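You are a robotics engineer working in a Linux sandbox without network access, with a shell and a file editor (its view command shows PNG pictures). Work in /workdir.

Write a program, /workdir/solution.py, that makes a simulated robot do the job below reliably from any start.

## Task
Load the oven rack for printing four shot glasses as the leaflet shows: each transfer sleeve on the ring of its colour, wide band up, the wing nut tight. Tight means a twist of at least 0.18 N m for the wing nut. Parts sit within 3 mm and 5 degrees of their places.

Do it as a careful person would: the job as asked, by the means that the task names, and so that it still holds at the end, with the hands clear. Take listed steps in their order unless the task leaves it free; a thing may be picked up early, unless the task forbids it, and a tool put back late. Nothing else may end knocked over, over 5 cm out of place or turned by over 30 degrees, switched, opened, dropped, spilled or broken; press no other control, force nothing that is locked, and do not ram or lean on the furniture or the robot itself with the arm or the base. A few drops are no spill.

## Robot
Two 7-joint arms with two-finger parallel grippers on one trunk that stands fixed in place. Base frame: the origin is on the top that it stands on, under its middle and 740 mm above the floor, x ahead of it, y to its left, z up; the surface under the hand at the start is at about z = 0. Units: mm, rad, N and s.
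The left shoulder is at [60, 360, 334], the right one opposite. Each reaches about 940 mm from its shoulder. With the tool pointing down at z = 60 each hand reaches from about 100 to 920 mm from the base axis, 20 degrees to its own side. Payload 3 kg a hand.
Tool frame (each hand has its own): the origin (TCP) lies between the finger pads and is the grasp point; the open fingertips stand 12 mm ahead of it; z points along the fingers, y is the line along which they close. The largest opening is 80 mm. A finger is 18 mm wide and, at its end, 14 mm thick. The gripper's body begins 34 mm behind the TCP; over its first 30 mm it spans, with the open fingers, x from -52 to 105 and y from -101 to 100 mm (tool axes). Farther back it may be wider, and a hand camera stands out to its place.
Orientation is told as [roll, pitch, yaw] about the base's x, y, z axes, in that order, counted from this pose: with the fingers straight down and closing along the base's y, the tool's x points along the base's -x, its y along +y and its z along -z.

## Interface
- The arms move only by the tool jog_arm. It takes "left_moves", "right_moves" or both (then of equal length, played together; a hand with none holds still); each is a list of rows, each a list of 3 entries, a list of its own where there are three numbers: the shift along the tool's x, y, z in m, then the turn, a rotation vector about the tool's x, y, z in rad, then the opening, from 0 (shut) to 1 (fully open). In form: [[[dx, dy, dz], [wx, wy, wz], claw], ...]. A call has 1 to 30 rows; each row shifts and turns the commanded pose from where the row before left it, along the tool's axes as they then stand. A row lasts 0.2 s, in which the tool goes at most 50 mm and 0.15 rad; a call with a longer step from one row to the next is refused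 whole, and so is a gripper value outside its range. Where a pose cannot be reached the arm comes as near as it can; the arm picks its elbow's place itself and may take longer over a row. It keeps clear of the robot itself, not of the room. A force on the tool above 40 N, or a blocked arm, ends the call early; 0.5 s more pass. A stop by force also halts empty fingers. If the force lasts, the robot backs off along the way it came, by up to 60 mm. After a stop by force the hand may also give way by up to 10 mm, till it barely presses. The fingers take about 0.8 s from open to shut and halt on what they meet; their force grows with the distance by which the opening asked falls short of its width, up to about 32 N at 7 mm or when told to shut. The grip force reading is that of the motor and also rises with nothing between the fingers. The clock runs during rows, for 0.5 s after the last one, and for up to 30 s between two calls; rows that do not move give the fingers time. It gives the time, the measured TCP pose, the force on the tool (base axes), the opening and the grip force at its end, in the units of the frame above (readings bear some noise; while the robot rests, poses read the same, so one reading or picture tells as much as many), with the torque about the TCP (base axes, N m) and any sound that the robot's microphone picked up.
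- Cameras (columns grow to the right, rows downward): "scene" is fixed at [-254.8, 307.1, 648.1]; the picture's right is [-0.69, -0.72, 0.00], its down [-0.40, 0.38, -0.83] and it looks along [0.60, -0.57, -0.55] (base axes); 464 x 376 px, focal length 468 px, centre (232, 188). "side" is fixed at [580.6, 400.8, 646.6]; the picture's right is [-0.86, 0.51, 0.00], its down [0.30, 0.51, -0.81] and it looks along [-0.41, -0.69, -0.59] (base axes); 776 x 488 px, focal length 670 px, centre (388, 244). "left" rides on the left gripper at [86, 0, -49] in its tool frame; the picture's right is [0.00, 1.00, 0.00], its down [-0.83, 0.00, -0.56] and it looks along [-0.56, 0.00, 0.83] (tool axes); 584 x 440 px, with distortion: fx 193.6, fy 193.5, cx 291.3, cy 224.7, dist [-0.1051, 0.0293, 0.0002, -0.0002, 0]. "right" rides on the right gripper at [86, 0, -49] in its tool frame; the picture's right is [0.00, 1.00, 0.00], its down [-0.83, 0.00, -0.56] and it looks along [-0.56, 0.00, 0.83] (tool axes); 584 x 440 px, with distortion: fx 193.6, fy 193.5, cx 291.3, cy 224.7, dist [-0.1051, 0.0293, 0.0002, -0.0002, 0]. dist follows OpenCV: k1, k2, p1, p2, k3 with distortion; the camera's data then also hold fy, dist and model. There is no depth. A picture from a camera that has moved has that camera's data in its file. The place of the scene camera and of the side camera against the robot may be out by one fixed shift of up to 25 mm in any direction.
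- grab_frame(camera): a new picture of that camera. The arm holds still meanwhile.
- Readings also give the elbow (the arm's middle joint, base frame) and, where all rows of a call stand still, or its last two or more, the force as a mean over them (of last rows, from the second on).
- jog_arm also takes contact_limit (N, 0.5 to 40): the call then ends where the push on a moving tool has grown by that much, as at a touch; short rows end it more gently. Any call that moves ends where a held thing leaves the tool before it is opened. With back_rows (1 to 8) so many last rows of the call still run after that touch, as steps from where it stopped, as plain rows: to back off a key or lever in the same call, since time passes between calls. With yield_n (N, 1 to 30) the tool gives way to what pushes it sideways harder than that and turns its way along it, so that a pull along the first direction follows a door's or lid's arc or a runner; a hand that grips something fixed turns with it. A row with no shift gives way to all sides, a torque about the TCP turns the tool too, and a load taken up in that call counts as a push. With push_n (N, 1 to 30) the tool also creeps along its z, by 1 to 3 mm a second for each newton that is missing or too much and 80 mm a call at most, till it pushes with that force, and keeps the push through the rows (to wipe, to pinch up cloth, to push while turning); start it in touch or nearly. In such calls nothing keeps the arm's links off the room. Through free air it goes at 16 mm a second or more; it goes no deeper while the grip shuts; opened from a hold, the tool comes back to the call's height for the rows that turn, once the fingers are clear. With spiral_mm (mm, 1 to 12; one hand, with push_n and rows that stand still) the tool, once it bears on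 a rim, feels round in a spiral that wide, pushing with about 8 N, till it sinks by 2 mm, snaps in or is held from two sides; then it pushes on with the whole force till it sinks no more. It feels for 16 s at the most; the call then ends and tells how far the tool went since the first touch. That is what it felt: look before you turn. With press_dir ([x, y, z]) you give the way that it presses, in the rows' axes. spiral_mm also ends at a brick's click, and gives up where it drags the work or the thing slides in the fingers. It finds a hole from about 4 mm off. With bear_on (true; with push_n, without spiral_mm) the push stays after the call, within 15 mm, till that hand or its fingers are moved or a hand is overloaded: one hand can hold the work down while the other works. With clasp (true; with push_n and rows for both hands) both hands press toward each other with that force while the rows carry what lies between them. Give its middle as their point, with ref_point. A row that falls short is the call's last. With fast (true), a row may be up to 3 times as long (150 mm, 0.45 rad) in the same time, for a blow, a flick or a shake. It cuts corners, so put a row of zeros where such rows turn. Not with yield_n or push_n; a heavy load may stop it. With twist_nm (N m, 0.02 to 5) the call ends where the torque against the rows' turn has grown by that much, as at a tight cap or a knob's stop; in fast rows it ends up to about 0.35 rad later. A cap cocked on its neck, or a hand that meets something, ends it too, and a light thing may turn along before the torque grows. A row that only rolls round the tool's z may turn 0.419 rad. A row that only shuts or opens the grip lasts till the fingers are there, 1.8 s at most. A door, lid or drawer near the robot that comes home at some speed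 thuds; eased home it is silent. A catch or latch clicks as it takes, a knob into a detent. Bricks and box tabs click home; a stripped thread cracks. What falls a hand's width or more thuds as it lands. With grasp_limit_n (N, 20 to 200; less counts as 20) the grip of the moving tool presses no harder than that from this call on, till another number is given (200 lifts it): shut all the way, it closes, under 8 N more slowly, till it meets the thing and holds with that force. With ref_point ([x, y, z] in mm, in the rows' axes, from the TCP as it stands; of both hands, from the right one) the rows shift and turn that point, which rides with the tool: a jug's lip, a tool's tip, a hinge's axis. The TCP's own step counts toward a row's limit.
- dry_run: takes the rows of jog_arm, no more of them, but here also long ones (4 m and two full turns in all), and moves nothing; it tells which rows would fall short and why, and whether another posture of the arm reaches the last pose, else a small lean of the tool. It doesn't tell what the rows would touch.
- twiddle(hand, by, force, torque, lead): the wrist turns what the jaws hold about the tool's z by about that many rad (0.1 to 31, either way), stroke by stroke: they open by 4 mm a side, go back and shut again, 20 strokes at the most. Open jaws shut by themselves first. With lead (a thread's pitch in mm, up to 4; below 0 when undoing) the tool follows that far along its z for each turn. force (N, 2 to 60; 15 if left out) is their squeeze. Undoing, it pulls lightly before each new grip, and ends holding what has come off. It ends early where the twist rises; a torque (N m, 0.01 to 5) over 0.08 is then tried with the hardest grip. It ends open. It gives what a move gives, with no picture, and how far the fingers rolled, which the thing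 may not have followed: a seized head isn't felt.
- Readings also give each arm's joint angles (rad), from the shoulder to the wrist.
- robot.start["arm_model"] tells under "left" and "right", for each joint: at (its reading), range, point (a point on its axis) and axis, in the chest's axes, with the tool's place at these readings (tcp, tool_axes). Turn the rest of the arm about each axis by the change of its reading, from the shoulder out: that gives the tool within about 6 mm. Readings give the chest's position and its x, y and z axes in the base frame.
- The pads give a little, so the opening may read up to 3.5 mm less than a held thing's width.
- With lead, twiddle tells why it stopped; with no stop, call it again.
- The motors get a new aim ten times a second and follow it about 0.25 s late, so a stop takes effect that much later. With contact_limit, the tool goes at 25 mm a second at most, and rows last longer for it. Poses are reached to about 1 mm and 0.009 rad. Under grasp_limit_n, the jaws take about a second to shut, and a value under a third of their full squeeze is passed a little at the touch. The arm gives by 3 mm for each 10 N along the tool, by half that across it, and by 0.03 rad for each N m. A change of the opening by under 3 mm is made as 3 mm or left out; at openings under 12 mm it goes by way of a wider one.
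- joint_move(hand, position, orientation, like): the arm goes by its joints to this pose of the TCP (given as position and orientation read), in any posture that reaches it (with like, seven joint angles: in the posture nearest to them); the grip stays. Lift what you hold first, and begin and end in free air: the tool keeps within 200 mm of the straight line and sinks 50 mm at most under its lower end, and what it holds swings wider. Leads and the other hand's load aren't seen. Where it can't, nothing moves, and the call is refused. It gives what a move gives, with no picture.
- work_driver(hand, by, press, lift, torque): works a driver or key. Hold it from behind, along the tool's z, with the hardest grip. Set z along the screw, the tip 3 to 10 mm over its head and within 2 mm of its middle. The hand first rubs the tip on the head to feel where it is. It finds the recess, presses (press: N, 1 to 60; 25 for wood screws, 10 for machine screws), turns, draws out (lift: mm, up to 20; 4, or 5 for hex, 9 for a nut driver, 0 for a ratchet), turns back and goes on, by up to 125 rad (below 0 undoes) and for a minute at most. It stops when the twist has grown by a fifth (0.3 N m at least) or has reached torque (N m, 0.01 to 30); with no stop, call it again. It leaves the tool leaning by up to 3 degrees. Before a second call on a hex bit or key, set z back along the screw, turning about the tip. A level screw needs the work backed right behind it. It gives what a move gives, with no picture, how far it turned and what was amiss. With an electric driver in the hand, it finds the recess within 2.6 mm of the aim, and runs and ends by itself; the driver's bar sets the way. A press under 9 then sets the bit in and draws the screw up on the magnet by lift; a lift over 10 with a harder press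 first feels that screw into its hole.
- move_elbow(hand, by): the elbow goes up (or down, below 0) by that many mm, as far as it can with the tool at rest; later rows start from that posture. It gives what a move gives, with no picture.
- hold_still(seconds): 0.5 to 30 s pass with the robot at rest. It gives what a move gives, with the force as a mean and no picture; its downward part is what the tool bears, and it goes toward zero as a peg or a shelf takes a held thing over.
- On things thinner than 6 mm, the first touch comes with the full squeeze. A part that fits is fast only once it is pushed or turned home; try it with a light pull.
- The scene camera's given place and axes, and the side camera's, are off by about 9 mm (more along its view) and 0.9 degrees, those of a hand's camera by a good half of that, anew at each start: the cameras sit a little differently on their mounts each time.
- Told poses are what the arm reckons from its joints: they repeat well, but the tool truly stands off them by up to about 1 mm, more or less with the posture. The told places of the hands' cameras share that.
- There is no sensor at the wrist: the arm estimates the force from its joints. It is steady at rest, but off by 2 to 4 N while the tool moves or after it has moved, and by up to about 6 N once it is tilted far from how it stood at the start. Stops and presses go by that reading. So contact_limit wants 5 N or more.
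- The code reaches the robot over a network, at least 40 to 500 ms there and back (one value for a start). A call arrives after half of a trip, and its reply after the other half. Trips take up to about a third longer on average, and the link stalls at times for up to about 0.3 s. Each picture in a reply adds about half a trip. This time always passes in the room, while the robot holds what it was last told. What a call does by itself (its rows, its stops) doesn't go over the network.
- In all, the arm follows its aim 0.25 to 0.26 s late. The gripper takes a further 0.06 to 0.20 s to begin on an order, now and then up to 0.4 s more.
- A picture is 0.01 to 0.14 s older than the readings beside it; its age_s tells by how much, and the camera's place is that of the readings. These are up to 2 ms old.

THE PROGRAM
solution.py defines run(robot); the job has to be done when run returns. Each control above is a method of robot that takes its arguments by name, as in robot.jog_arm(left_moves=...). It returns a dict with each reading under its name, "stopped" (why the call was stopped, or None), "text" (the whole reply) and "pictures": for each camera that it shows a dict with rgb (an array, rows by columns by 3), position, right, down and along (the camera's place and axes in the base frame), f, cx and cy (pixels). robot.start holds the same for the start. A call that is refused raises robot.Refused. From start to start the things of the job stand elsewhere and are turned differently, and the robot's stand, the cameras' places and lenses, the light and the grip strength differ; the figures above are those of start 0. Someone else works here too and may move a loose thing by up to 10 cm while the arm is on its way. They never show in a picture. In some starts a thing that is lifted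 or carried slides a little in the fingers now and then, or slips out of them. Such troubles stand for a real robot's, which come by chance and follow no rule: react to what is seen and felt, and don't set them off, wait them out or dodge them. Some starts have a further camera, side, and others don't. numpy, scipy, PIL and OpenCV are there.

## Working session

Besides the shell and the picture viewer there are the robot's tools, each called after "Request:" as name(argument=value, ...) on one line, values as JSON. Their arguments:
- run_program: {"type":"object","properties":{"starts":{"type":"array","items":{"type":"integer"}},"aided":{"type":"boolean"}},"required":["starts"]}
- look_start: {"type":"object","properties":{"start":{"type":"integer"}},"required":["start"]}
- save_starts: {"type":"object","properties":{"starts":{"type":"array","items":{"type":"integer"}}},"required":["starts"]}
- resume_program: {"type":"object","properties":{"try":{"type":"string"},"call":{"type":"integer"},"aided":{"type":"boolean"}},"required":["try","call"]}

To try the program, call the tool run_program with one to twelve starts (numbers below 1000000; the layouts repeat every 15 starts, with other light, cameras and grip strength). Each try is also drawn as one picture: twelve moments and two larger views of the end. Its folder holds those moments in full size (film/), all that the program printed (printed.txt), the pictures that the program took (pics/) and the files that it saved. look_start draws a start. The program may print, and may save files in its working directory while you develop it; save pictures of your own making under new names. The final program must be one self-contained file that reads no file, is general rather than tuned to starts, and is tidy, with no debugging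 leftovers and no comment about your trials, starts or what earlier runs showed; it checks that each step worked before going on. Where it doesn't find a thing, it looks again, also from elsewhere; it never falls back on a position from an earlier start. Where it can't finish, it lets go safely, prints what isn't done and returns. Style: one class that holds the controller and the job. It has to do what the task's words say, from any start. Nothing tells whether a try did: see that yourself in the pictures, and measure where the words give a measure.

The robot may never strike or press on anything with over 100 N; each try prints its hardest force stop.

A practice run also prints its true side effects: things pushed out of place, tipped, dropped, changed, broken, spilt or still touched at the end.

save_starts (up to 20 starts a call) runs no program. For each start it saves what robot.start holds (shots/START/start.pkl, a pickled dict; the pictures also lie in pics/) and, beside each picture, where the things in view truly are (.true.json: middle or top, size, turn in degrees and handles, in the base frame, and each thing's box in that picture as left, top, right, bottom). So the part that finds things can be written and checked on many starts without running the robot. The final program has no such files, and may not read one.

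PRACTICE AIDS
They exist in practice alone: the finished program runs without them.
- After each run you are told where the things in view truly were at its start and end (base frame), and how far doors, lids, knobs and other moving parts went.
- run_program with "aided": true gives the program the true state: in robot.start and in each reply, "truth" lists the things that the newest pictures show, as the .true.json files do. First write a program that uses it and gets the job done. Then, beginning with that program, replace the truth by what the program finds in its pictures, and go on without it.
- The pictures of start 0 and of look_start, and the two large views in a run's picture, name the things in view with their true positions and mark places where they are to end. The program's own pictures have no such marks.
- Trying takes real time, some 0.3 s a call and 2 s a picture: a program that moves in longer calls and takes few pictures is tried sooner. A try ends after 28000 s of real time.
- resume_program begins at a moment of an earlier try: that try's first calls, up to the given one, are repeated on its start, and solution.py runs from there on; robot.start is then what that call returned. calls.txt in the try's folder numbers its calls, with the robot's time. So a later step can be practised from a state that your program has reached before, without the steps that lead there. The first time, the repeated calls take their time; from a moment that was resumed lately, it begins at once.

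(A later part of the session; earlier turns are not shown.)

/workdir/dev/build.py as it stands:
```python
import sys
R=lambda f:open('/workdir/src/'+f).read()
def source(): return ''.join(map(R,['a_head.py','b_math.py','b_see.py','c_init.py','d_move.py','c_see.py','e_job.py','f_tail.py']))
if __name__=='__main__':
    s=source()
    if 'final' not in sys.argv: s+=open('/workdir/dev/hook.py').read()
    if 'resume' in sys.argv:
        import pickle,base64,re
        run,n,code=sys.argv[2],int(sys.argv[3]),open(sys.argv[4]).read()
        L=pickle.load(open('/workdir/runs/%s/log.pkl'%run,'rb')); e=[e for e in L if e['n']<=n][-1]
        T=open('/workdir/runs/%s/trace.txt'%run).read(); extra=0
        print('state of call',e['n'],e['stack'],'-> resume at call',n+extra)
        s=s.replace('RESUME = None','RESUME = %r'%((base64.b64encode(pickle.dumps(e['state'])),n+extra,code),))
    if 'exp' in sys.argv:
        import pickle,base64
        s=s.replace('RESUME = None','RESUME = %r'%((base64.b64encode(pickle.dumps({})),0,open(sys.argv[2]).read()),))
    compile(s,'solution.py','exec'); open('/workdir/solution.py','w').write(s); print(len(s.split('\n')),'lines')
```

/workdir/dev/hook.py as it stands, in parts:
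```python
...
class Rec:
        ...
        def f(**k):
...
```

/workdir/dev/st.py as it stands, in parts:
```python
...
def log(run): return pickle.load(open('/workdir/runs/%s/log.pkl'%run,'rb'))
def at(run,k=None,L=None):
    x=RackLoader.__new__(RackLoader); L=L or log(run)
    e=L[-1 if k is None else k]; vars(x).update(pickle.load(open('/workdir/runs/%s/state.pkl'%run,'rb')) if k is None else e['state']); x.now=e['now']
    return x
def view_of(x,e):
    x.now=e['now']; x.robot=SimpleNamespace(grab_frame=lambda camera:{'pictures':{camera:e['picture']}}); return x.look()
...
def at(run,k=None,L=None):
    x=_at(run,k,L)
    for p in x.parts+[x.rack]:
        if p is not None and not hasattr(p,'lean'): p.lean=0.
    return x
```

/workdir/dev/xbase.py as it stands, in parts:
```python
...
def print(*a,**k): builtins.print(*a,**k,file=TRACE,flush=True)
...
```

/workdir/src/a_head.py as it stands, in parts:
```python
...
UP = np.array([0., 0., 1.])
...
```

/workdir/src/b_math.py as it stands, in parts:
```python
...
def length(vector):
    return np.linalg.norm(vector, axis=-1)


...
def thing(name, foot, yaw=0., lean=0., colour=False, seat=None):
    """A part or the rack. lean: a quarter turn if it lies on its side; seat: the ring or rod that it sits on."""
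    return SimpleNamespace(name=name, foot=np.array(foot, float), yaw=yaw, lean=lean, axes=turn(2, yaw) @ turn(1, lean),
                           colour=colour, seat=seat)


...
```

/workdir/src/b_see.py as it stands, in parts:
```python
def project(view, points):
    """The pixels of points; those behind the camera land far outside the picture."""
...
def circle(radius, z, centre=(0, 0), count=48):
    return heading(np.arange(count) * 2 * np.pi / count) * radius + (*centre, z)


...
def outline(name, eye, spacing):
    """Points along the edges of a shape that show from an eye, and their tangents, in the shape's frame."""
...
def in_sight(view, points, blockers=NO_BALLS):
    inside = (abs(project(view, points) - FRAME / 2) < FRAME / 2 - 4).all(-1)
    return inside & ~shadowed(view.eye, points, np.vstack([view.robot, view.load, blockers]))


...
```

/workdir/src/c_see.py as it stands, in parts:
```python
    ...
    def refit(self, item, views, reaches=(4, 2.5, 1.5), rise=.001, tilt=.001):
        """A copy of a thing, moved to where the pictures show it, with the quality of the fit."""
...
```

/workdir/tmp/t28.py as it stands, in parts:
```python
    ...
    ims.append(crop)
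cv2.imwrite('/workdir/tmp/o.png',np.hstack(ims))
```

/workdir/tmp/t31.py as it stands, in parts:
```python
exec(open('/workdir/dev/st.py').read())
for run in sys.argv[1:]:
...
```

View /workdir/runs/033_start49/film.png

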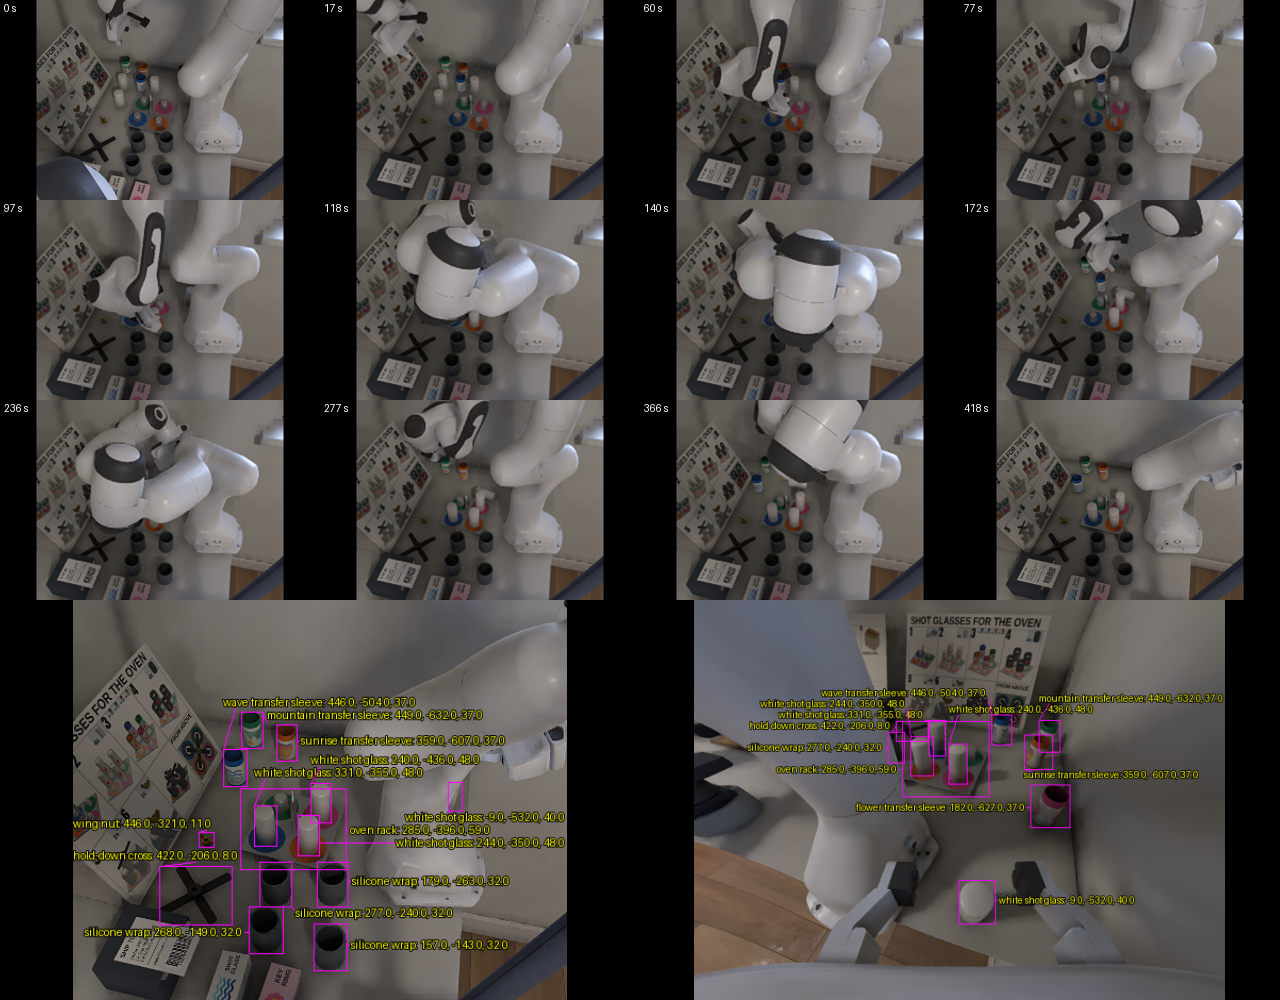

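```bash
cd /workdir && grep "spot_parts .* glass" runs/033_start48/trace.txt | sed 's/  */ /g' | cut -c1-220;  grep -B14 "< fetch  = False" runs/033_start56/trace.txt | grep -v "refit\|pic " | sed 's/  */ /g' | cut -c1-160; cat > tmp/t32.py <<'E'
exec(open('/workdir/dev/st.py').read())
run=sys.argv[1]; k0,k1=int(sys.argv[2]),int(sys.argv[3]); foot=np.array(list(map(float,sys.argv[4:6]))+[0]); name=sys.argv[6]
L=log(run); x=at(run,k1+1,L); x.parts=[p for p in x.parts if length(p.foot[:2]-foot[:2])>10]
views=[view_of(x,e) for e in L[k0:k1+1]]; ims=[]
it=thing(name,foot); f=x.refit(it,views); print(f.foot,f.quality)
for v,e in zip(views,L[k0:k1+1]):
    if not in_sight(v,foot[None]+40*UP)[0]: continue
    pts,_=outline(name,(v.eye-f.foot),.02); px=project(v,f.foot+pts); c=px.mean(0).astype(int)
    im=cv2.copyMakeBorder(np.ascontiguousarray(e['picture']['rgb'][...,::-1]),60,60,60,60,0); x0,y0=c[0]-40,c[1]-40
    crop=cv2.resize(im[y0+60:y0+140,x0+60:x0+140],None,fx=3,fy=3,interpolation=cv2.INTER_CUBIC); crop=np.clip(crop*1.6,0,255).astype(np.uint8)
    for p in px: cv2.circle(crop,tuple(((p-(x0,y0)+.5)*3).astype(int)),1,(0,0,255),-1)
    cv2.putText(crop,'%.2f'%x.refit(f,[v],(1.5,)).quality,(3,15),0,.5,(0,255,255)); ims.append(crop)
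ims+=[ims[0]*0]*(-len(ims)%6)
cv2.imwrite('/workdir/tmp/o.png',np.vstack([np.hstack(ims[i:i+6]) for i in range(0,len(ims),6)]))
E
```

```text
 < spot_parts [9] glass 4 = [<glass [ 382.28 -430.68 0. ] y-0 q0.70> <glass [ 464.73 -409.35 -0. ] y0 q0.65> <glass [ 448.27 -477.3 -0. ] y0 q0.65>] (5s)
 < spot_parts [14] glass 4 = [<glass [ 382.33 -430.69 -0. ] y-0 q0.67> <glass [ 465.23 -409.33 -0. ] y-0 q0.61> <glass [ 448.72 -477.45 -0. ] y-0 q0.61>] (5s)
 < spot_parts [11] glass 1 = []
 < spot_parts [16] glass 1 = []
 < spot_parts [11] glass 1 = []
 < spot_parts [16] glass 1 = []
 < spot_parts [9] glass 1 = []
 < spot_parts [12] glass 1 = []
 < spot_parts [11] glass 1 = []
 < spot_parts [16] glass 1 = []
 < spot_parts [9] glass 1 = [<glass [ 128.87 -513.8 -0. ] y0 q0.45>]
 #212 joint r t270 [317.5, -622.8, 186.9] [-19, 51, 73] F [0.8, 2.6, 5.8] Tz -0.25 w 55.9 0.0 q [1.3, 0.8, -1.8, 2.8, -2.2, -0.0, 0.4] 
 REFUSED joint_move [102.46796975603061, -582.105831728077, 175.14518786277424] it found no way there; nothing moved
 #213 joint r t271 [207.5, -618.5, 167.0] [-11, 39, 57] F [1.2, 0.9, 4.3] Tz -0.13 w 55.9 0.1 q [1.0, 0.8, -1.8, 2.8, -2.4, -0.3, 0.7] 
 REFUSED joint_move [102.46796975603061, -582.105831728077, 175.14518786277424] it found no way there; nothing moved
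 #214 joint r t272 [153.0, -603.3, 166.9] [-6, 35, 48] F [2.5, 2.5, 4.3] Tz -0.04 w 55.9 0.2 q [0.9, 0.8, -1.9, 2.8, -2.5, -0.4, 0.8] 
 REFUSED joint_move [102.46796975603061, -582.105831728077, 175.14518786277424] it found no way there; nothing moved
 REFUSED joint_move [102.46796975603061, -582.105831728077, 175.14518786277424] it found no way there; nothing moved
 #215 joint r t273 [128.2, -592.7, 168.9] [-3, 34, 43] F [1.2, 2.4, 3.4] Tz 0.08 w 55.9 0.0 q [0.9, 0.8, -1.9, 2.8, -2.6, -0.5, 0.9] 
 REFUSED joint_move [102.46796975603061, -582.105831728077, 175.14518786277424] it found no way there; nothing moved
 REFUSED joint_move [115.38068844704243, -587.2169368664503, 171.6343372810995] it found no way there; nothing moved
 REFUSED joint_move [102.46796975603061, -582.105831728077, 175.14518786277424] it found no way there; nothing moved
 REFUSED joint_move [115.38068844704243, -587.2169368664503, 171.6343372810995] it found no way there; nothing moved
 #216 joint r t274 [121.7, -589.9, 170.2] [-2, 34, 41] F [1.4, 2.1, 4.2] Tz 0.07 w 55.9 0.1 q [0.9, 0.8, -1.9, 2.8, -2.6, -0.5, 0.9] 
 REFUSED joint_move [115.38068844704243, -587.2169368664503, 171.6343372810995] it found no way there; nothing moved
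 < fetch = False (7s)
```

```bash
cd /workdir; wc -l src/*; cat src/a_head.py
```

```text
   99 src/a_head.py
  185 src/b_math.py
  270 src/b_see.py
   13 src/c_init.py
  222 src/c_see.py
  240 src/d_move.py
  422 src/e_job.py
    4 src/f_tail.py
 1455 total
"""Loads the oven rack: glasses, transfer sleeves, wraps, hold-down cross, wing nut.

Lengths are in mm, angles in rad, places in the base frame.
"""
from copy import copy
from types import SimpleNamespace

import cv2
import numpy as np
from scipy.spatial import cKDTree
from scipy.spatial.transform import Rotation

# The right arm. The left one is its mirror image in y, at the same joint angles.
SIDE = {'right': 1., 'left': -1.}
OTHER = {'right': 'left', 'left': 'right'}
SHOULDER = np.array([60., -360., 334.])
UPPER_ARM = np.array([82.5, 0., 316.])
FOREARM = np.array([-82.5, 0., 384.])
WRIST_TO_TCP = np.array([-88., 0., 207.])
JOINT_LOW = np.array([-2.862, -1.728, -2.862, .105, -2.862, -.576, -3.648])
JOINT_HIGH = np.array([2.862, 1.728, 2.862, 3.037, 2.862, 3.124, 2.077])
PARKED = np.array([0., -.6, 0., 2., 0., 2.2, 0.])
AWAY = np.array([.15, -.7, 0., 1.5, 0., 2., 0.])
DOWN = np.diag([-1., 1., -1.])
UP = np.array([0., 0., 1.])

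# Each link as runs of balls in its own frame: first ball, last ball (x, y, z, radius), count.
LINKS = [np.vstack([np.linspace(*run) for run in link]) for link in (
    [((0, 0, -320, 72), (0, 0, -215, 58), 4), ((-80, 0, -300, 75), (-30, 0, -260, 62), 2)],
    [((0, 0, -190, 56), (0, 0, -110, 56), 3), ((0, -20, -75, 56), (0, -72, 0, 57), 4),
     ((0, -40, 0, 56), (0, 0, 0, 56), 2)],
    [((0, 0, 190, 56), (0, 0, 110, 56), 3), ((0, 20, 75, 56), (0, 72, 0, 57), 4)],
    [((0, 0, 235, 56), (82.5, 56, 316, 56), 4)],
    [((0, -56, 0, 56), (0, -10, 0, 56), 2), ((-30, -35, 30, 56), (-82.5, 0, 120, 56), 4)],
    [((0, 0, -240, 56), (0, 20, -195, 50), 2), ((0, 55, -160, 40), (0, 88, -60, 36), 4),
     ((0, 80, 0, 50), (0, 55, 0, 50), 2)],
    [((0, 0, 0, 50), (-88, 0, 0, 50), 4), ((-88, 0, -52, 46), (-88, 0, 25, 46), 3)],
    [((0, 0, -130, 46), (0, -60, -122, 25), 2), ((0, -72, -85, 31), (0, 75, -85, 31), 6),
     ((0, -77, -60, 25), (0, 77, -60, 25), 7), ((-37, 0, -62, 19), (-30, 0, -75, 24), 2),
     ((50, 0, -80, 10), (88, 0, -60, 20), 2)])]
PALM = np.vstack([np.linspace((x, -92, -42, 8.5), (x, 92, -42, 8.5), 13) for x in (-10, 10)]
                 + [np.linspace((-47, -12, -48, 6), (-47, 12, -48, 6), 3)])
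FINGER = np.array([(-4, 7, 6, 7), (4, 7, 6, 7), (0, 8, -5, 9), (0, 14, -17, 10), (0, 17, -29, 10)], float)
MAST = np.vstack([np.linspace((0, 0, 90, 40), (-150, 0, 790, 45), 14), [(0, 0, 30, 60), (55, 0, 105, 40), (-145, 0, 920, 90)]])
# The hand and the arm's stand with the margins by which the robot keeps them apart.
HAND_ZONE = np.vstack([np.linspace((0, -75, -51, 49), (0, 75, -51, 49), 7), np.linspace((0, -47, -6, 39), (0, 47, -6, 39), 3)])
STAND_ZONE = np.vstack([np.linspace((73, -360, 70, 70), (73, -360, 110, 70), 3), np.linspace((60, -360, 180, 51), (60, -360, 334, 51), 6)])
PADS = np.array([0., 0., 5.])
EYE = np.array([86., 0., -49.])
YAWS = np.arange(48) * np.pi / 24
NO_BALLS = np.zeros((0, 4))

# The rack in its own frame.
PLATE, PLATE_HALF, RING_RADIUS, PEG_TOP, ROD_TOP = 8., 85., 36.8, 38., 118.
PEGS = {'blue': (43., 43.), 'green': (43., -43.), 'orange': (-43., 43.), 'pink': (-43., -43.)}
ROD_HOLD, RACK_PLAY = 106., 40.
NUT_SEAT, TIGHT, ASKEW = 104., .34, .044

# Seeing: the part of the picture above the gripper's body, the searched area, and chroma by colour.
FRAME = np.array([584., 408.])
AREA, CELL = (-20., 700., -760., 80.), 1.5
TINTS = {'blue': (-.48, .48), 'green': (-.67, -.25), 'orange': (.58, -.42), 'pink': (.72, .38), 'brass': (.25, -.8)}

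# Places of the hand camera (x, y, z) with the hand's yaw and pitch in degrees; those for the rack count from it.
HIGH_STATIONS = [(330, -430, 450, 0, 5), (270, -340, 450, 0, 8), (330, -250, 450, 0, 5), (290, -110, 450, 0, 10),
                 (240, -160, 420, 50, 34), (290, -290, 420, 0, 34), (390, -370, 420, 0, 32), (280, -450, 420, -35, 34)]
RACK_STATIONS = [(30, -40, 260, -45, 40), (90, 0, 250, 0, 52), (10, 0, 230, 0, 30), (30, 50, 260, 55, 40)]
SPARE_STATIONS = [(230, -480, 300, 0, 34), (390, -480, 300, 0, 34), (420, -340, 300, 0, 34), (400, -200, 300, 0, 34),
                  (230, -170, 300, 45, 34)]
END_STATIONS = [(150, 210), (190, 310), (-150, 210), (-190, 310)]
# Posts that stand in for what has not been looked at yet, and for what lies beyond the searched area.
BEYOND = np.array([(230, 250, 170, 100), (450, 250, 170, 100), (720, 200, 130, 290), (720, 400, 130, 290)], float)
UNSEEN = np.array([(x, y, 50, 110 if x < 600 else 290) for x in range(180, 720, 90) for y in range(-640, 100, 90)], float)


def sort(height, radius, hold, opening, width, entry, seat, **more):
    """A sort of part. hold: the pads' height on it; entry, release, seat: heights of its foot on the rack."""
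    usual = dict(aside=0., squeeze=0., release=seat, fold=len(YAWS), soft=False)
    return SimpleNamespace(height=height, radius=radius, hold=hold, opening=opening, width=width,
                           entry=entry, seat=seat, **{**usual, **more})


SORTS = {
    'glass': sort(80., 19., 70., 54., 37.3, PEG_TOP, PLATE),
    'sleeve': sort(74., 20.5, 66., 56., 41., 88., PLATE, squeeze=39.5, soft=True),
    'wrap': sort(64., 26., 58., 18., 6.3, 88., PLATE, aside=24., release=46., soft=True),
    'cross': sort(16., 13., 16., 40., 25., ROD_TOP, 88., fold=4),
    'nut': sort(22., 9., 11., 34., 17., ROD_TOP, 111., fold=2)}

# Holds, the best first. On a standing part: the tool's pitch against it, in degrees. On a part that lies on its side:
# the pads' share of its height, and that pitch. There a wrap is taken across, not by its wall.
PITCHES = (34, 42, 26, 50, 15, 58, 0, 66, 76, 86, -10, -20)
LYING_HOLDS = ((.8, 68), (.8, 78), (.8, -50), (.8, -56), (.8, 88), (.65, -48), (.6, 80),
               (.5, 105), (.5, -75), (.2, 105), (.2, -90), (.2, 124), (.2, -105))
ACROSS = dict(aside=0., opening=68., width=36., squeeze=36.)


class Unfinished(Exception):
    """The job cannot go on."""
```

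```bash
cd /workdir; cat src/b_math.py src/c_init.py
```

```text
def turn(axis, angle):
    """Rotation matrices about the x (0), y (1) or z (2) axis."""
    angle = np.asarray(angle, float)
    i, j = (axis + 1) % 3, (axis + 2) % 3
    matrix = np.zeros(angle.shape + (3, 3))
    matrix[..., axis, axis] = 1
    matrix[..., i, i] = matrix[..., j, j] = np.cos(angle)
    matrix[..., j, i] = np.sin(angle)
    matrix[..., i, j] = -np.sin(angle)
    return matrix


def attitude(yaw, pitch):
    """Tool axes that close level; a positive pitch brings the hand camera over the TCP."""
    return turn(2, yaw) @ turn(1, pitch) @ DOWN


def apply(matrix, vector):
    return (matrix @ np.asarray(vector, float)[..., None])[..., 0]


def inverse(matrix):
    return np.swapaxes(matrix, -1, -2)


def fold(angle, period=2 * np.pi):
    return (angle + period / 2) % period - period / 2


def length(vector):
    return np.linalg.norm(vector, axis=-1)


def link_frames(q):
    """Axes and origin of the right arm's stand, six links and tool."""
    axes = [np.broadcast_to(np.eye(3), q.shape[:-1] + (3, 3))]
    for joint in range(7):
        axes.append(axes[-1] @ turn(2 - joint % 2, q[..., joint]))
    shoulder = np.broadcast_to(SHOULDER, q.shape[:-1] + (3,))
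    elbow = shoulder + apply(axes[3], UPPER_ARM)
    wrist = elbow + apply(axes[4], FOREARM)
    tcp = wrist + apply(axes[6], WRIST_TO_TCP)
    return list(zip(axes, [shoulder] * 4 + [elbow, wrist, wrist, tcp]))


def tool_pose(hand, q):
    mirror = np.diag([1, SIDE[hand], 1])
    axes, tcp = link_frames(q)[7]
    return tcp @ mirror, mirror @ axes @ mirror


def slack_of(q):
    return np.minimum(q - JOINT_LOW, JOINT_HIGH - q).min(-1)


def joint_angles(hand, tcp, axes, q7, wrist_branch, shoulder_branch):
    """Closed-form inverse kinematics; also the distance to the nearest joint limit (-1: no solution)."""
    mirror = np.diag([1, SIDE[hand], 1])
    axes6 = mirror @ axes @ mirror @ turn(2, -q7)
    span = tcp @ mirror - apply(axes6, WRIST_TO_TCP) - SHOULDER
    upper, fore = length(UPPER_ARM), length(FOREARM)
    bend = ((span ** 2).sum(-1) - upper ** 2 - fore ** 2) / (2 * upper * fore)
    q4 = np.arccos(np.clip(bend, -1, 1)) + np.arccos(UPPER_ARM[2] / upper) + np.arccos(FOREARM[2] / fore)
    span4, span6 = apply(turn(1, -q4), UPPER_ARM) + FOREARM, apply(inverse(axes6), span)
    tip = span4[..., 2] / np.hypot(span6[..., 0], span6[..., 2])
    q6 = np.arctan2(-span6[..., 0], span6[..., 2]) + wrist_branch * np.arccos(np.clip(tip, -1, 1))
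    q6 = fold(q6 - 1.3) + 1.3
    span5 = apply(turn(1, q6), span6)
    q5 = fold(np.arctan2(span4[..., 1], span4[..., 0]) - np.arctan2(span5[..., 1], span5[..., 0]))
    axes3 = axes6 @ turn(1, -q6) @ turn(2, -q5) @ turn(1, -q4)
    q1 = np.arctan2(shoulder_branch * axes3[..., 1, 2], shoulder_branch * axes3[..., 0, 2])
    q2 = shoulder_branch * np.arccos(np.clip(axes3[..., 2, 2], -1, 1))
    q3 = np.arctan2(shoulder_branch * axes3[..., 2, 1], -shoulder_branch * axes3[..., 2, 0])
    q = np.stack(np.broadcast_arrays(q1, q2, q3, q4, q5, q6, q7), -1)
    return q, np.where((abs(bend) < 1) & (abs(tip) < 1), slack_of(q), -1)


def glide(hand, q, shift):
    """The postures after a straight shift of the tool, which the robot makes with the least motion of its joints.

    Also their distance to the nearest joint limit on the way (-1: out of reach).
    """
    (axes, start), slack = link_frames(q)[7], np.inf
    for share in (.15, .35, .55, .75, .9, 1, 1):
        frames = link_frames(q)
        spin, tcp = axes @ inverse(frames[7][0]), frames[7][1]
        pivots = np.stack([link[..., 2 - joint % 2] for joint, (link, _) in enumerate(frames[1:])], -2)
        rates = np.concatenate([np.cross(pivots, np.stack([tcp - origin for _, origin in frames[1:]], -2)) / 300, pivots], -1)
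        miss = np.concatenate([(start + share * shift * (1, SIDE[hand], 1) - tcp) / 300,
                               (spin - inverse(spin))[..., [2, 0, 1], [1, 2, 0]] / 2], -1)
        q = q + (rates @ np.linalg.solve(inverse(rates) @ rates + 1e-4 * np.eye(6), miss[..., None]))[..., 0]
        slack = np.minimum(slack, slack_of(q))
    return q, np.where(length(miss) < .01, slack, -1)


def placed(balls, axes, origin):
    centres = balls[..., :3] @ inverse(axes) + origin[..., None, :]
    return np.concatenate([centres, np.broadcast_to(balls[..., 3:], centres.shape[:-1] + (1,))], -1)


def arm_balls(hand, q):
    return [placed(balls, *frame) * [1, SIDE[hand], 1, 1] for balls, frame in zip(LINKS, link_frames(q))]


def hand_balls(hand, opening):
    finger = FINGER + [0, opening / 2, 0, 0]
    return np.vstack([LINKS[7] * [1, SIDE[hand], 1, 1], PALM, finger, finger * [1, -1, 1, 1]])


def ball_gap(first, second):
    """The least distance between two sets of balls."""
    a, b = first[..., :3], second[..., :3]
    square = (a * a).sum(-1)[..., :, None] + (b * b).sum(-1)[..., None, :] - 2 * a @ inverse(b)
    return (np.sqrt(np.maximum(square, 0)) - first[..., :, None, 3] - second[..., None, :, 3]).min((-1, -2))


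def post_gap(balls, posts):
    """The least distance between balls and upright posts (x, y, radius, top)."""
    balls, posts = balls.astype(np.float32), posts.astype(np.float32)
    beside = np.hypot(balls[..., None, 0] - posts[:, 0], balls[..., None, 1] - posts[:, 1]) - posts[:, 2]
    above = balls[..., None, 2] - posts[:, 3]
    gap = np.hypot(np.maximum(beside, 0), np.maximum(above, 0)) + np.minimum(np.maximum(beside, above), 0)
    return (gap.min(-1, initial=1e3) - balls[..., 3]).min(-1)


def heading(yaw):
    return np.stack([np.cos(yaw), np.sin(yaw), np.zeros_like(yaw)], -1)


def part_balls(name):
    """A part as balls in its own frame, which has its origin at the foot."""
    if name == 'cross':
        return np.array([(0, 0, 6, 14)] + [(*heading(arm * np.pi / 2)[:2] * reach, 1, 9)
                                           for arm in range(4) for reach in (22, 36, 50, 64)])
    if name == 'nut':
        return np.array([(-14, 0, 14, 8), (0, 0, 9, 10), (14, 0, 14, 8)], float)
    height, radius = SORTS[name].height, SORTS[name].radius
    return np.linspace((0, 0, .6 * radius, radius), (0, 0, height - radius, radius), 4)


def balls_of(part):
    return placed(part_balls(part.name), part.axes, part.foot)


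def thing(name, foot, yaw=0., lean=0., colour=False, seat=None):
    """A part or the rack. lean: a quarter turn if it lies on its side; seat: the ring or rod that it sits on."""
    return SimpleNamespace(name=name, foot=np.array(foot, float), yaw=yaw, lean=lean, axes=turn(2, yaw) @ turn(1, lean),
                           colour=colour, seat=seat)


def lying(name, middle, yaw, colour=False):
    """A round part on its side on the table, with its top toward the yaw."""
    sort = SORTS[name]
    return thing(name, np.array([*middle[:2], sort.radius]) - heading(yaw) * sort.height / 2, yaw, np.pi / 2, colour)


def end_for_end(part):
    """A round part in the same place, the other way round."""
    return thing(part.name, 2 * middle_of(part) - part.foot, part.yaw + np.pi, np.pi - part.lean, part.colour)


def middle_of(part):
    return part.foot + part.axes[:, 2] * SORTS[part.name].height / 2


def clear_height(part):
    """The height of its foot at which a part has left its place, or its peg or rod."""
    return SORTS[part.name].entry + 8 if part.seat else part.foot[2] + 25


def holds(part):
    """The ways to hold a part, the best first: how it is gripped, at which pitch, and by which wall."""
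    sort = SORTS[part.name]
    grips = [(sort, pitch) for pitch in PITCHES]
    if part.lean:
        grips = [(SimpleNamespace(**{**vars(sort), **(ACROSS if sort.aside else {}), 'hold': share * sort.height}), pitch)
                 for share, pitch in LYING_HOLDS]
    return [SimpleNamespace(sort=grip, pitch=np.radians(pitch), side=side, rank=rank)
            for rank, (grip, pitch) in enumerate(grips) for side in ((1, -1) if grip.aside else (0,))]


def put(item, foot, axes):
    item.foot, item.axes, item.yaw = foot, axes, np.arctan2(-axes[0, 1], axes[1, 1])


class RackLoader:
    """The controller and the job. One hand works at a time."""

    def __init__(self, robot):
        self.robot, self.now = robot, robot.start
        self.hand, self.held = 'right', None
        self.opening = {hand: 80. for hand in SIDE}
        self.mount = {hand: np.zeros(6) for hand in SIDE}
        self.random = np.random.default_rng(0)
        self.rack, self.parts, self.clutter, self.wall = None, [], UNSEEN, -570.
        self.shifted, self.ground, self.mishaps, self.leeway = np.zeros(2), np.zeros((0, 2)), [], 0.
```

```bash
cd /workdir; cat src/d_move.py
```

```text
    # ---- readings and plain moves ----

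    def reading(self, name):
        return np.array(self.now[f'{self.hand}_{name}'])

    def pose(self):
        return self.reading('position'), Rotation.from_euler('xyz', self.reading('orientation')).as_matrix() @ DOWN

    def other_arm(self):
        """The resting arm and the camera mast as balls."""
        hand = OTHER[self.hand]
        return np.vstack(arm_balls(hand, np.array(self.now[hand + '_joint angles'])) + [MAST])

    def load(self):
        """The held part as balls in the tool's frame."""
        return balls_of(self.held) if self.held else NO_BALLS

    def jog(self, rows, **options):
        """Plays rows of (shift in mm, turn); False if the call was stopped."""
        claw = min(self.opening[self.hand] / 80, 1.)
        rows = [[(np.asarray(shift) / 1000).tolist(), np.asarray(spin, float).tolist(), claw] for shift, spin in rows]
        self.now = self.robot.jog_arm(**{self.hand + '_moves': rows}, **options)
        return not self.now['stopped']

    def line(self, tcp, axes=None, step=20., **options):
        """Moves the TCP straight to a pose; False if the move was stopped."""
        start, start_axes = self.pose()
        spin = np.zeros(3) if axes is None else Rotation.from_matrix(start_axes.T @ axes).as_rotvec()
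        count = int(np.clip(np.ceil(max(length(tcp - start) / step, length(spin) / .12)), 1, 30))
        steps = [start_axes @ Rotation.from_rotvec(spin * row / count).as_matrix() for row in range(count)]
        return self.jog([((tcp - start) @ at / count, spin / count) for at in steps], **options)

    def roll(self, angle, speed=.39, **options):
        """Rolls the tool about its own axis; gives the angle that it made."""
        before, count = self.reading('joint angles')[6], int(abs(angle) / speed) + 1
        self.jog([(np.zeros(3), UP * angle / count)] * count, **options)
        return SIDE[self.hand] * (self.reading('joint angles')[6] - before)

    def grip(self, opening, **options):
        """Drives the fingers to an opening and returns the width that they reach."""
        self.opening[self.hand] = opening
        self.jog([(np.zeros(3), np.zeros(3))], **options)
        return self.reading('width')

    # ---- planning ----

    def on_rack(self, x, y, z):
        return self.rack.foot + turn(2, self.rack.yaw) @ (x, y, z)

    def posts(self, *left_out):
        """All that stands on the table, as upright posts."""
        if self.rack is None:
            return self.clutter
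        posts = [(*self.on_rack(0, 0, 0)[:2], 6, ROD_TOP)]
        posts += [(*self.on_rack(*peg, 0)[:2], 15.5, PEG_TOP) for peg in PEGS.values()]
        posts += [(*self.on_rack(x, y, 0)[:2], 20, PLATE) for x in np.linspace(-68, 68, 7) for y in (-68, 68)]
        posts += [(*self.on_rack(x, y, 0)[:2], 20, PLATE) for y in np.linspace(-45, 45, 5) for x in (-68, 68)]
        for part in self.parts:
            if not any(part is other for other in left_out):
                balls = balls_of(part)
                posts += [(x, y, radius, z + (radius if z > 2 else 4)) for x, y, z, radius in balls]
        return np.vstack([posts, self.clutter, BEYOND])

    def room_gap(self, balls, posts):
        near = posts[posts[:, 3] > (balls[..., 2] - balls[..., 3]).min() - 40]
        bounds = np.minimum.reduce([AREA[1] + 25 - balls[..., 0], balls[..., 1] - self.wall, balls[..., 2] + 8])
        return np.minimum((bounds - balls[..., 3]).min(-1), post_gap(balls, near)) + self.leeway

    def arm_ease(self, q, posts):
        """How well the links keep off the robot and the room: 1 is ample, 0 touches."""
        links = arm_balls(self.hand, q)
        robot = np.minimum(ball_gap(np.concatenate(links[:3], -2), np.concatenate(links[5:], -2)),
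                           ball_gap(np.concatenate(links[3:], -2), self.other_arm()))
        elbow = self.room_gap(np.concatenate(links[2:5], -2), posts)
        forearm, wrist = self.room_gap(links[5], posts), self.room_gap(links[6], posts)
        return np.minimum.reduce([(robot - 12) / 20, (elbow - 25) / 35, (forearm - 14) / 25, (wrist - 6) / 25])

    def postures(self, points, axes, opening, posts, sweep=0.):
        """For each tool attitude, the ease of a stroke through its points, and the posture at the first.

        sweep: a roll about the tool's z that has to be possible at the last point.
        """
        points = points.transpose(1, 0, 2)
        reach = length(posts[:, :2] - points[0, :, :2].mean(0)) - posts[:, 2]
        fine = np.concatenate([points[:1]] + [np.linspace(a, b, 4)[1:] for a, b in zip(points, points[1:])])
        hand_ease = self.room_gap(placed(hand_balls(self.hand, opening), axes, fine), posts[reach < 260]).min(0) / 8
        hand_ease = np.minimum(hand_ease, ball_gap(placed(HAND_ZONE, axes, fine), STAND_ZONE).min(0) / 12 - .2)
        rolls = np.arange(JOINT_LOW[6] + .05, JOINT_HIGH[6], .12)
        branches = [grid.ravel() for grid in np.meshgrid(rolls, [1, -1], [1, -1])]
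        q, slack = joint_angles(self.hand, points[0, :, None], axes[:, None], *branches)
        valid = (slack > .02) & (abs(q[..., 0]) < 2.2) & (hand_ease > 0)[:, None]
        which, q, slack = np.nonzero(valid)[0], [q[valid]], slack[valid]
        for shift in np.diff(points, axis=0):
            after, left = glide(self.hand, q[-1], shift[which])
            q, slack = q + [after], np.where(abs(after - q[-1]).max(-1) < .9, np.minimum(slack, left), -1)
        if sweep:
            q += [q[-1] + SIDE[self.hand] * roll * np.eye(7)[6] for roll in np.linspace(0, sweep, 9)[1:]]
        q, slack = np.array(q), np.minimum(slack, slack_of(q[-1]))
        ease, best = np.full(len(axes), -1.), np.zeros((len(axes), 7))
        for index in np.unique(which[slack > .02]):
            rows = (which == index) & (slack > .02)
            starts, each = q[0, rows], np.minimum(slack[rows] / .15, self.arm_ease(q[:, rows], posts[reach < 400]).min(0))
            each = np.minimum(each, min(hand_ease[index], 1.4)) - .04 * length(starts - self.reading('joint angles'))
            each = np.minimum(each, each * .4 ** sum(length(starts - mishap) < .4 for mishap in self.mishaps))
            ease[index], best[index] = each.max(), starts[each.argmax()]
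        return ease, best

    def strokes(self, part, hold, posts):
        """The best way in to a part's place for each tool yaw: its ease, and the posture and the part's foot at the hover."""
        sort, yaws, pitch = hold.sort, part.yaw + YAWS, hold.pitch
        if part.lean:
            yaws, pitch = np.array([part.yaw + np.pi * (pitch > 0)]), pitch - np.sign(pitch) * part.lean
        top = sort.entry + 30 if part.seat else 165 - sort.hold * np.cos(part.lean)
        heights = (max(105, top), clear_height(part), sort.release if part.seat else part.foot[2])
        axes = attitude(yaws, pitch)
        to_tcp = sort.hold * part.axes[:, 2] + hold.side * sort.aside * axes[..., 1] - apply(axes, PADS)
        around = posts[length(posts[:, :2] - part.foot[:2]) > 8]
        load = placed(part_balls(part.name), part.axes, np.zeros(3))
        ways = [SimpleNamespace(yaw=yaw, pitch=pitch, ease=-9.) for yaw in yaws]
        for out in (40, 0, 80):
            feet = np.tile([[*part.foot[:2], z] for z in heights], (len(yaws), 1, 1))
            feet[:, 0] += out * heading(yaws)
            eases, postures = self.postures(feet + to_tcp[:, None], axes, sort.opening, around)
            gaps = post_gap(placed(load, np.eye(3), np.linspace(feet[:, 1], feet[:, 0], 6)), around)
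            eases[gaps.min(0) < np.minimum(gaps[0] - 1, 8)] = -1
            for way, ease, q, hover in zip(ways, eases, postures, feet[:, 0]):
                if ease > way.ease + .1:
                    way.ease, way.q, way.hover = ease, q, hover
            if sum(way.ease > .8 for way in ways) > len(ways) / 7:
                break
        return ways

    def plan_transfer(self, part, goal, *left_out):
        """One hold that suits both the part's place and the goal, with the ways in to both; or None."""
        posts, best, fits = self.posts(part, *left_out), None, True
        if part.name not in ROUND:
            fits = abs(fold(YAWS[:, None] - YAWS, 2 * np.pi / SORTS[part.name].fold)) < .01
        if part.name == 'nut':
            fits = (abs(fold(YAWS[:, None], np.pi)) < .53) & (fits | bool(goal.seat))
        for hold in holds(part):
            if best and best.worth > .58 - .03 * hold.rank and hold.rank > best.rank:
                break
            picks = self.strokes(part, hold, posts)
            if max(way.ease for way in picks) <= 0:
                continue
            places = self.strokes(goal, hold, posts)
            pick, place = np.meshgrid(*([way.ease for way in ways] for ways in (picks, places)), indexing='ij')
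            both = np.where(fits, np.minimum(pick, place) + .05 * (pick + place), -9)
            i, j = np.unravel_index(both.argmax(), both.shape)
            hold.pick, hold.place, hold.ease = picks[i], places[j], min(pick[i, j], place[i, j])
            hold.worth = hold.ease - .03 * hold.rank
            if hold.ease > 0 and (best is None or hold.worth > best.worth):
                best = hold
        return best

    def plan_rack_shift(self):
        """A nearby free place for the rack at which the arms reach all of it well."""
        loose = [balls_of(part) for part in self.parts if not part.seat]
        discs = np.vstack([balls[:, [0, 1, 3]] for balls in loose] + [self.clutter[:, :3]])
        pegs = np.array([self.on_rack(*peg, 0)[:2] for peg in PEGS.values()]) - self.rack.foot[:2]

        def gaps(xy):
            beyond = abs((discs[:, :2] - xy) @ turn(2, self.rack.yaw)[:2, :2]) - PLATE_HALF
            return length(np.maximum(beyond, 0)) - discs[:, 2]

        def worth(xy):
            left_arm = np.linspace(SHOULDER[:2] * (1, -1), xy, 80)
            return (min(length(xy + pegs - SHOULDER[:2]).min(), 175) + min(length(left_arm - SHOULDER[:2]).min(), 205)
                    - 2 * max(length(xy - left_arm[0]) - 790, 0) - .2 * length(xy - self.rack.foot[:2]))

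        here, least = self.rack.foot[:2], np.minimum(gaps(self.rack.foot[:2]) - .5, 6)
        grid = np.mgrid[-RACK_PLAY:RACK_PLAY + 1:4, -RACK_PLAY:RACK_PLAY + 1:4].reshape(2, -1).T
        places = [xy for xy in here - self.shifted + grid[length(grid) <= RACK_PLAY]
                  if all((gaps(at) > least).all() for at in np.linspace(here, xy, 4))]
        best = max(places + [here], key=worth)
        return best if worth(best) > worth(here) + 6 else None

    def travel_ease(self, q, posts):
        """The ease of the arm, of the hand with its load, of their height and of the hand's tilt."""
        balls = np.vstack([hand_balls(self.hand, self.opening[self.hand]), self.load()])
        tcp, axes = tool_pose(self.hand, q)
        balls = placed(balls, axes, tcp)
        height = (balls[..., 2] - balls[..., 3]).min(-1)
        return np.stack([self.arm_ease(q, posts), self.room_gap(balls, posts) / 25,
                         (height - 70) / 50, (-axes[..., 2, 2] - .2) * 4], -1)

    def route(self, goal, posts):
        """A few joint-space corners that lead to the goal posture, or None."""
        start = self.reading('joint angles')
        floors = self.travel_ease(np.array([start, goal]), posts) - .15

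        def free(a, b):
            q = np.linspace(a, b, int(length(b - a) / .04) + 2)
            least = np.minimum(*(np.minimum(floor + length(q - end)[:, None], .8) for floor, end in zip(floors, (start, goal))))
            return all((self.travel_ease(q[::step], posts) >= least[::step]).all() for step in (-5, 1))

        if free(start, goal):
            return [goal]
        trees = [[[start]], [[goal]]]
        for attempt in range(1500):
            grown, met = trees[attempt % 2], trees[1 - attempt % 2]
            aim = start + (goal - start) * self.random.random() + self.random.normal(0, .3 + attempt / 600, 7)
            aim = np.clip(aim, JOINT_LOW + .1, JOINT_HIGH - .1)
            branch = min(grown, key=lambda way: length(way[-1] - aim))
            aim = branch[-1] + (aim - branch[-1]) * min(1, .7 / length(aim - branch[-1]))
            if not free(branch[-1], aim):
                continue
            grown.append(branch + [aim])
            facing = min(met, key=lambda way: length(way[-1] - aim))
            if free(aim, facing[-1]):
                way = (grown[-1] + facing[::-1])[::1 - 2 * (attempt % 2)]
                corners, at = [], 0
                while at < len(way) - 1:
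                    at = next(to for to in range(len(way) - 1, at, -1) if to == at + 1 or free(way[at], way[to]))
                    corners.append(way[at])
                return corners
        return None

    def swing(self, goal, depth=0):
        """One straight move in joint space, in halves if the robot will not make it whole."""
        tcp, axes = tool_pose(self.hand, goal)
        try:
            self.now = self.robot.joint_move(hand=self.hand, position=tcp.tolist(), like=goal.tolist(),
                                             orientation=Rotation.from_matrix(axes @ DOWN).as_euler('xyz').tolist())
        except self.robot.Refused:
            middle = (self.reading('joint angles') + goal) / 2
            return depth < 2 and self.swing(middle, depth + 1) and self.swing(goal, depth + 1)
        return not self.now['stopped']

    def travel(self, goal):
        """Takes the arm, with what it holds, to a posture around all that is known."""
        for _ in range(3):
            corners = self.route(goal, self.posts())
            before = self.now
            if corners is not None and all(self.swing(corner) for corner in corners):
                return True
            if self.now is not before and self.now['stopped']:
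                break
        return False
```

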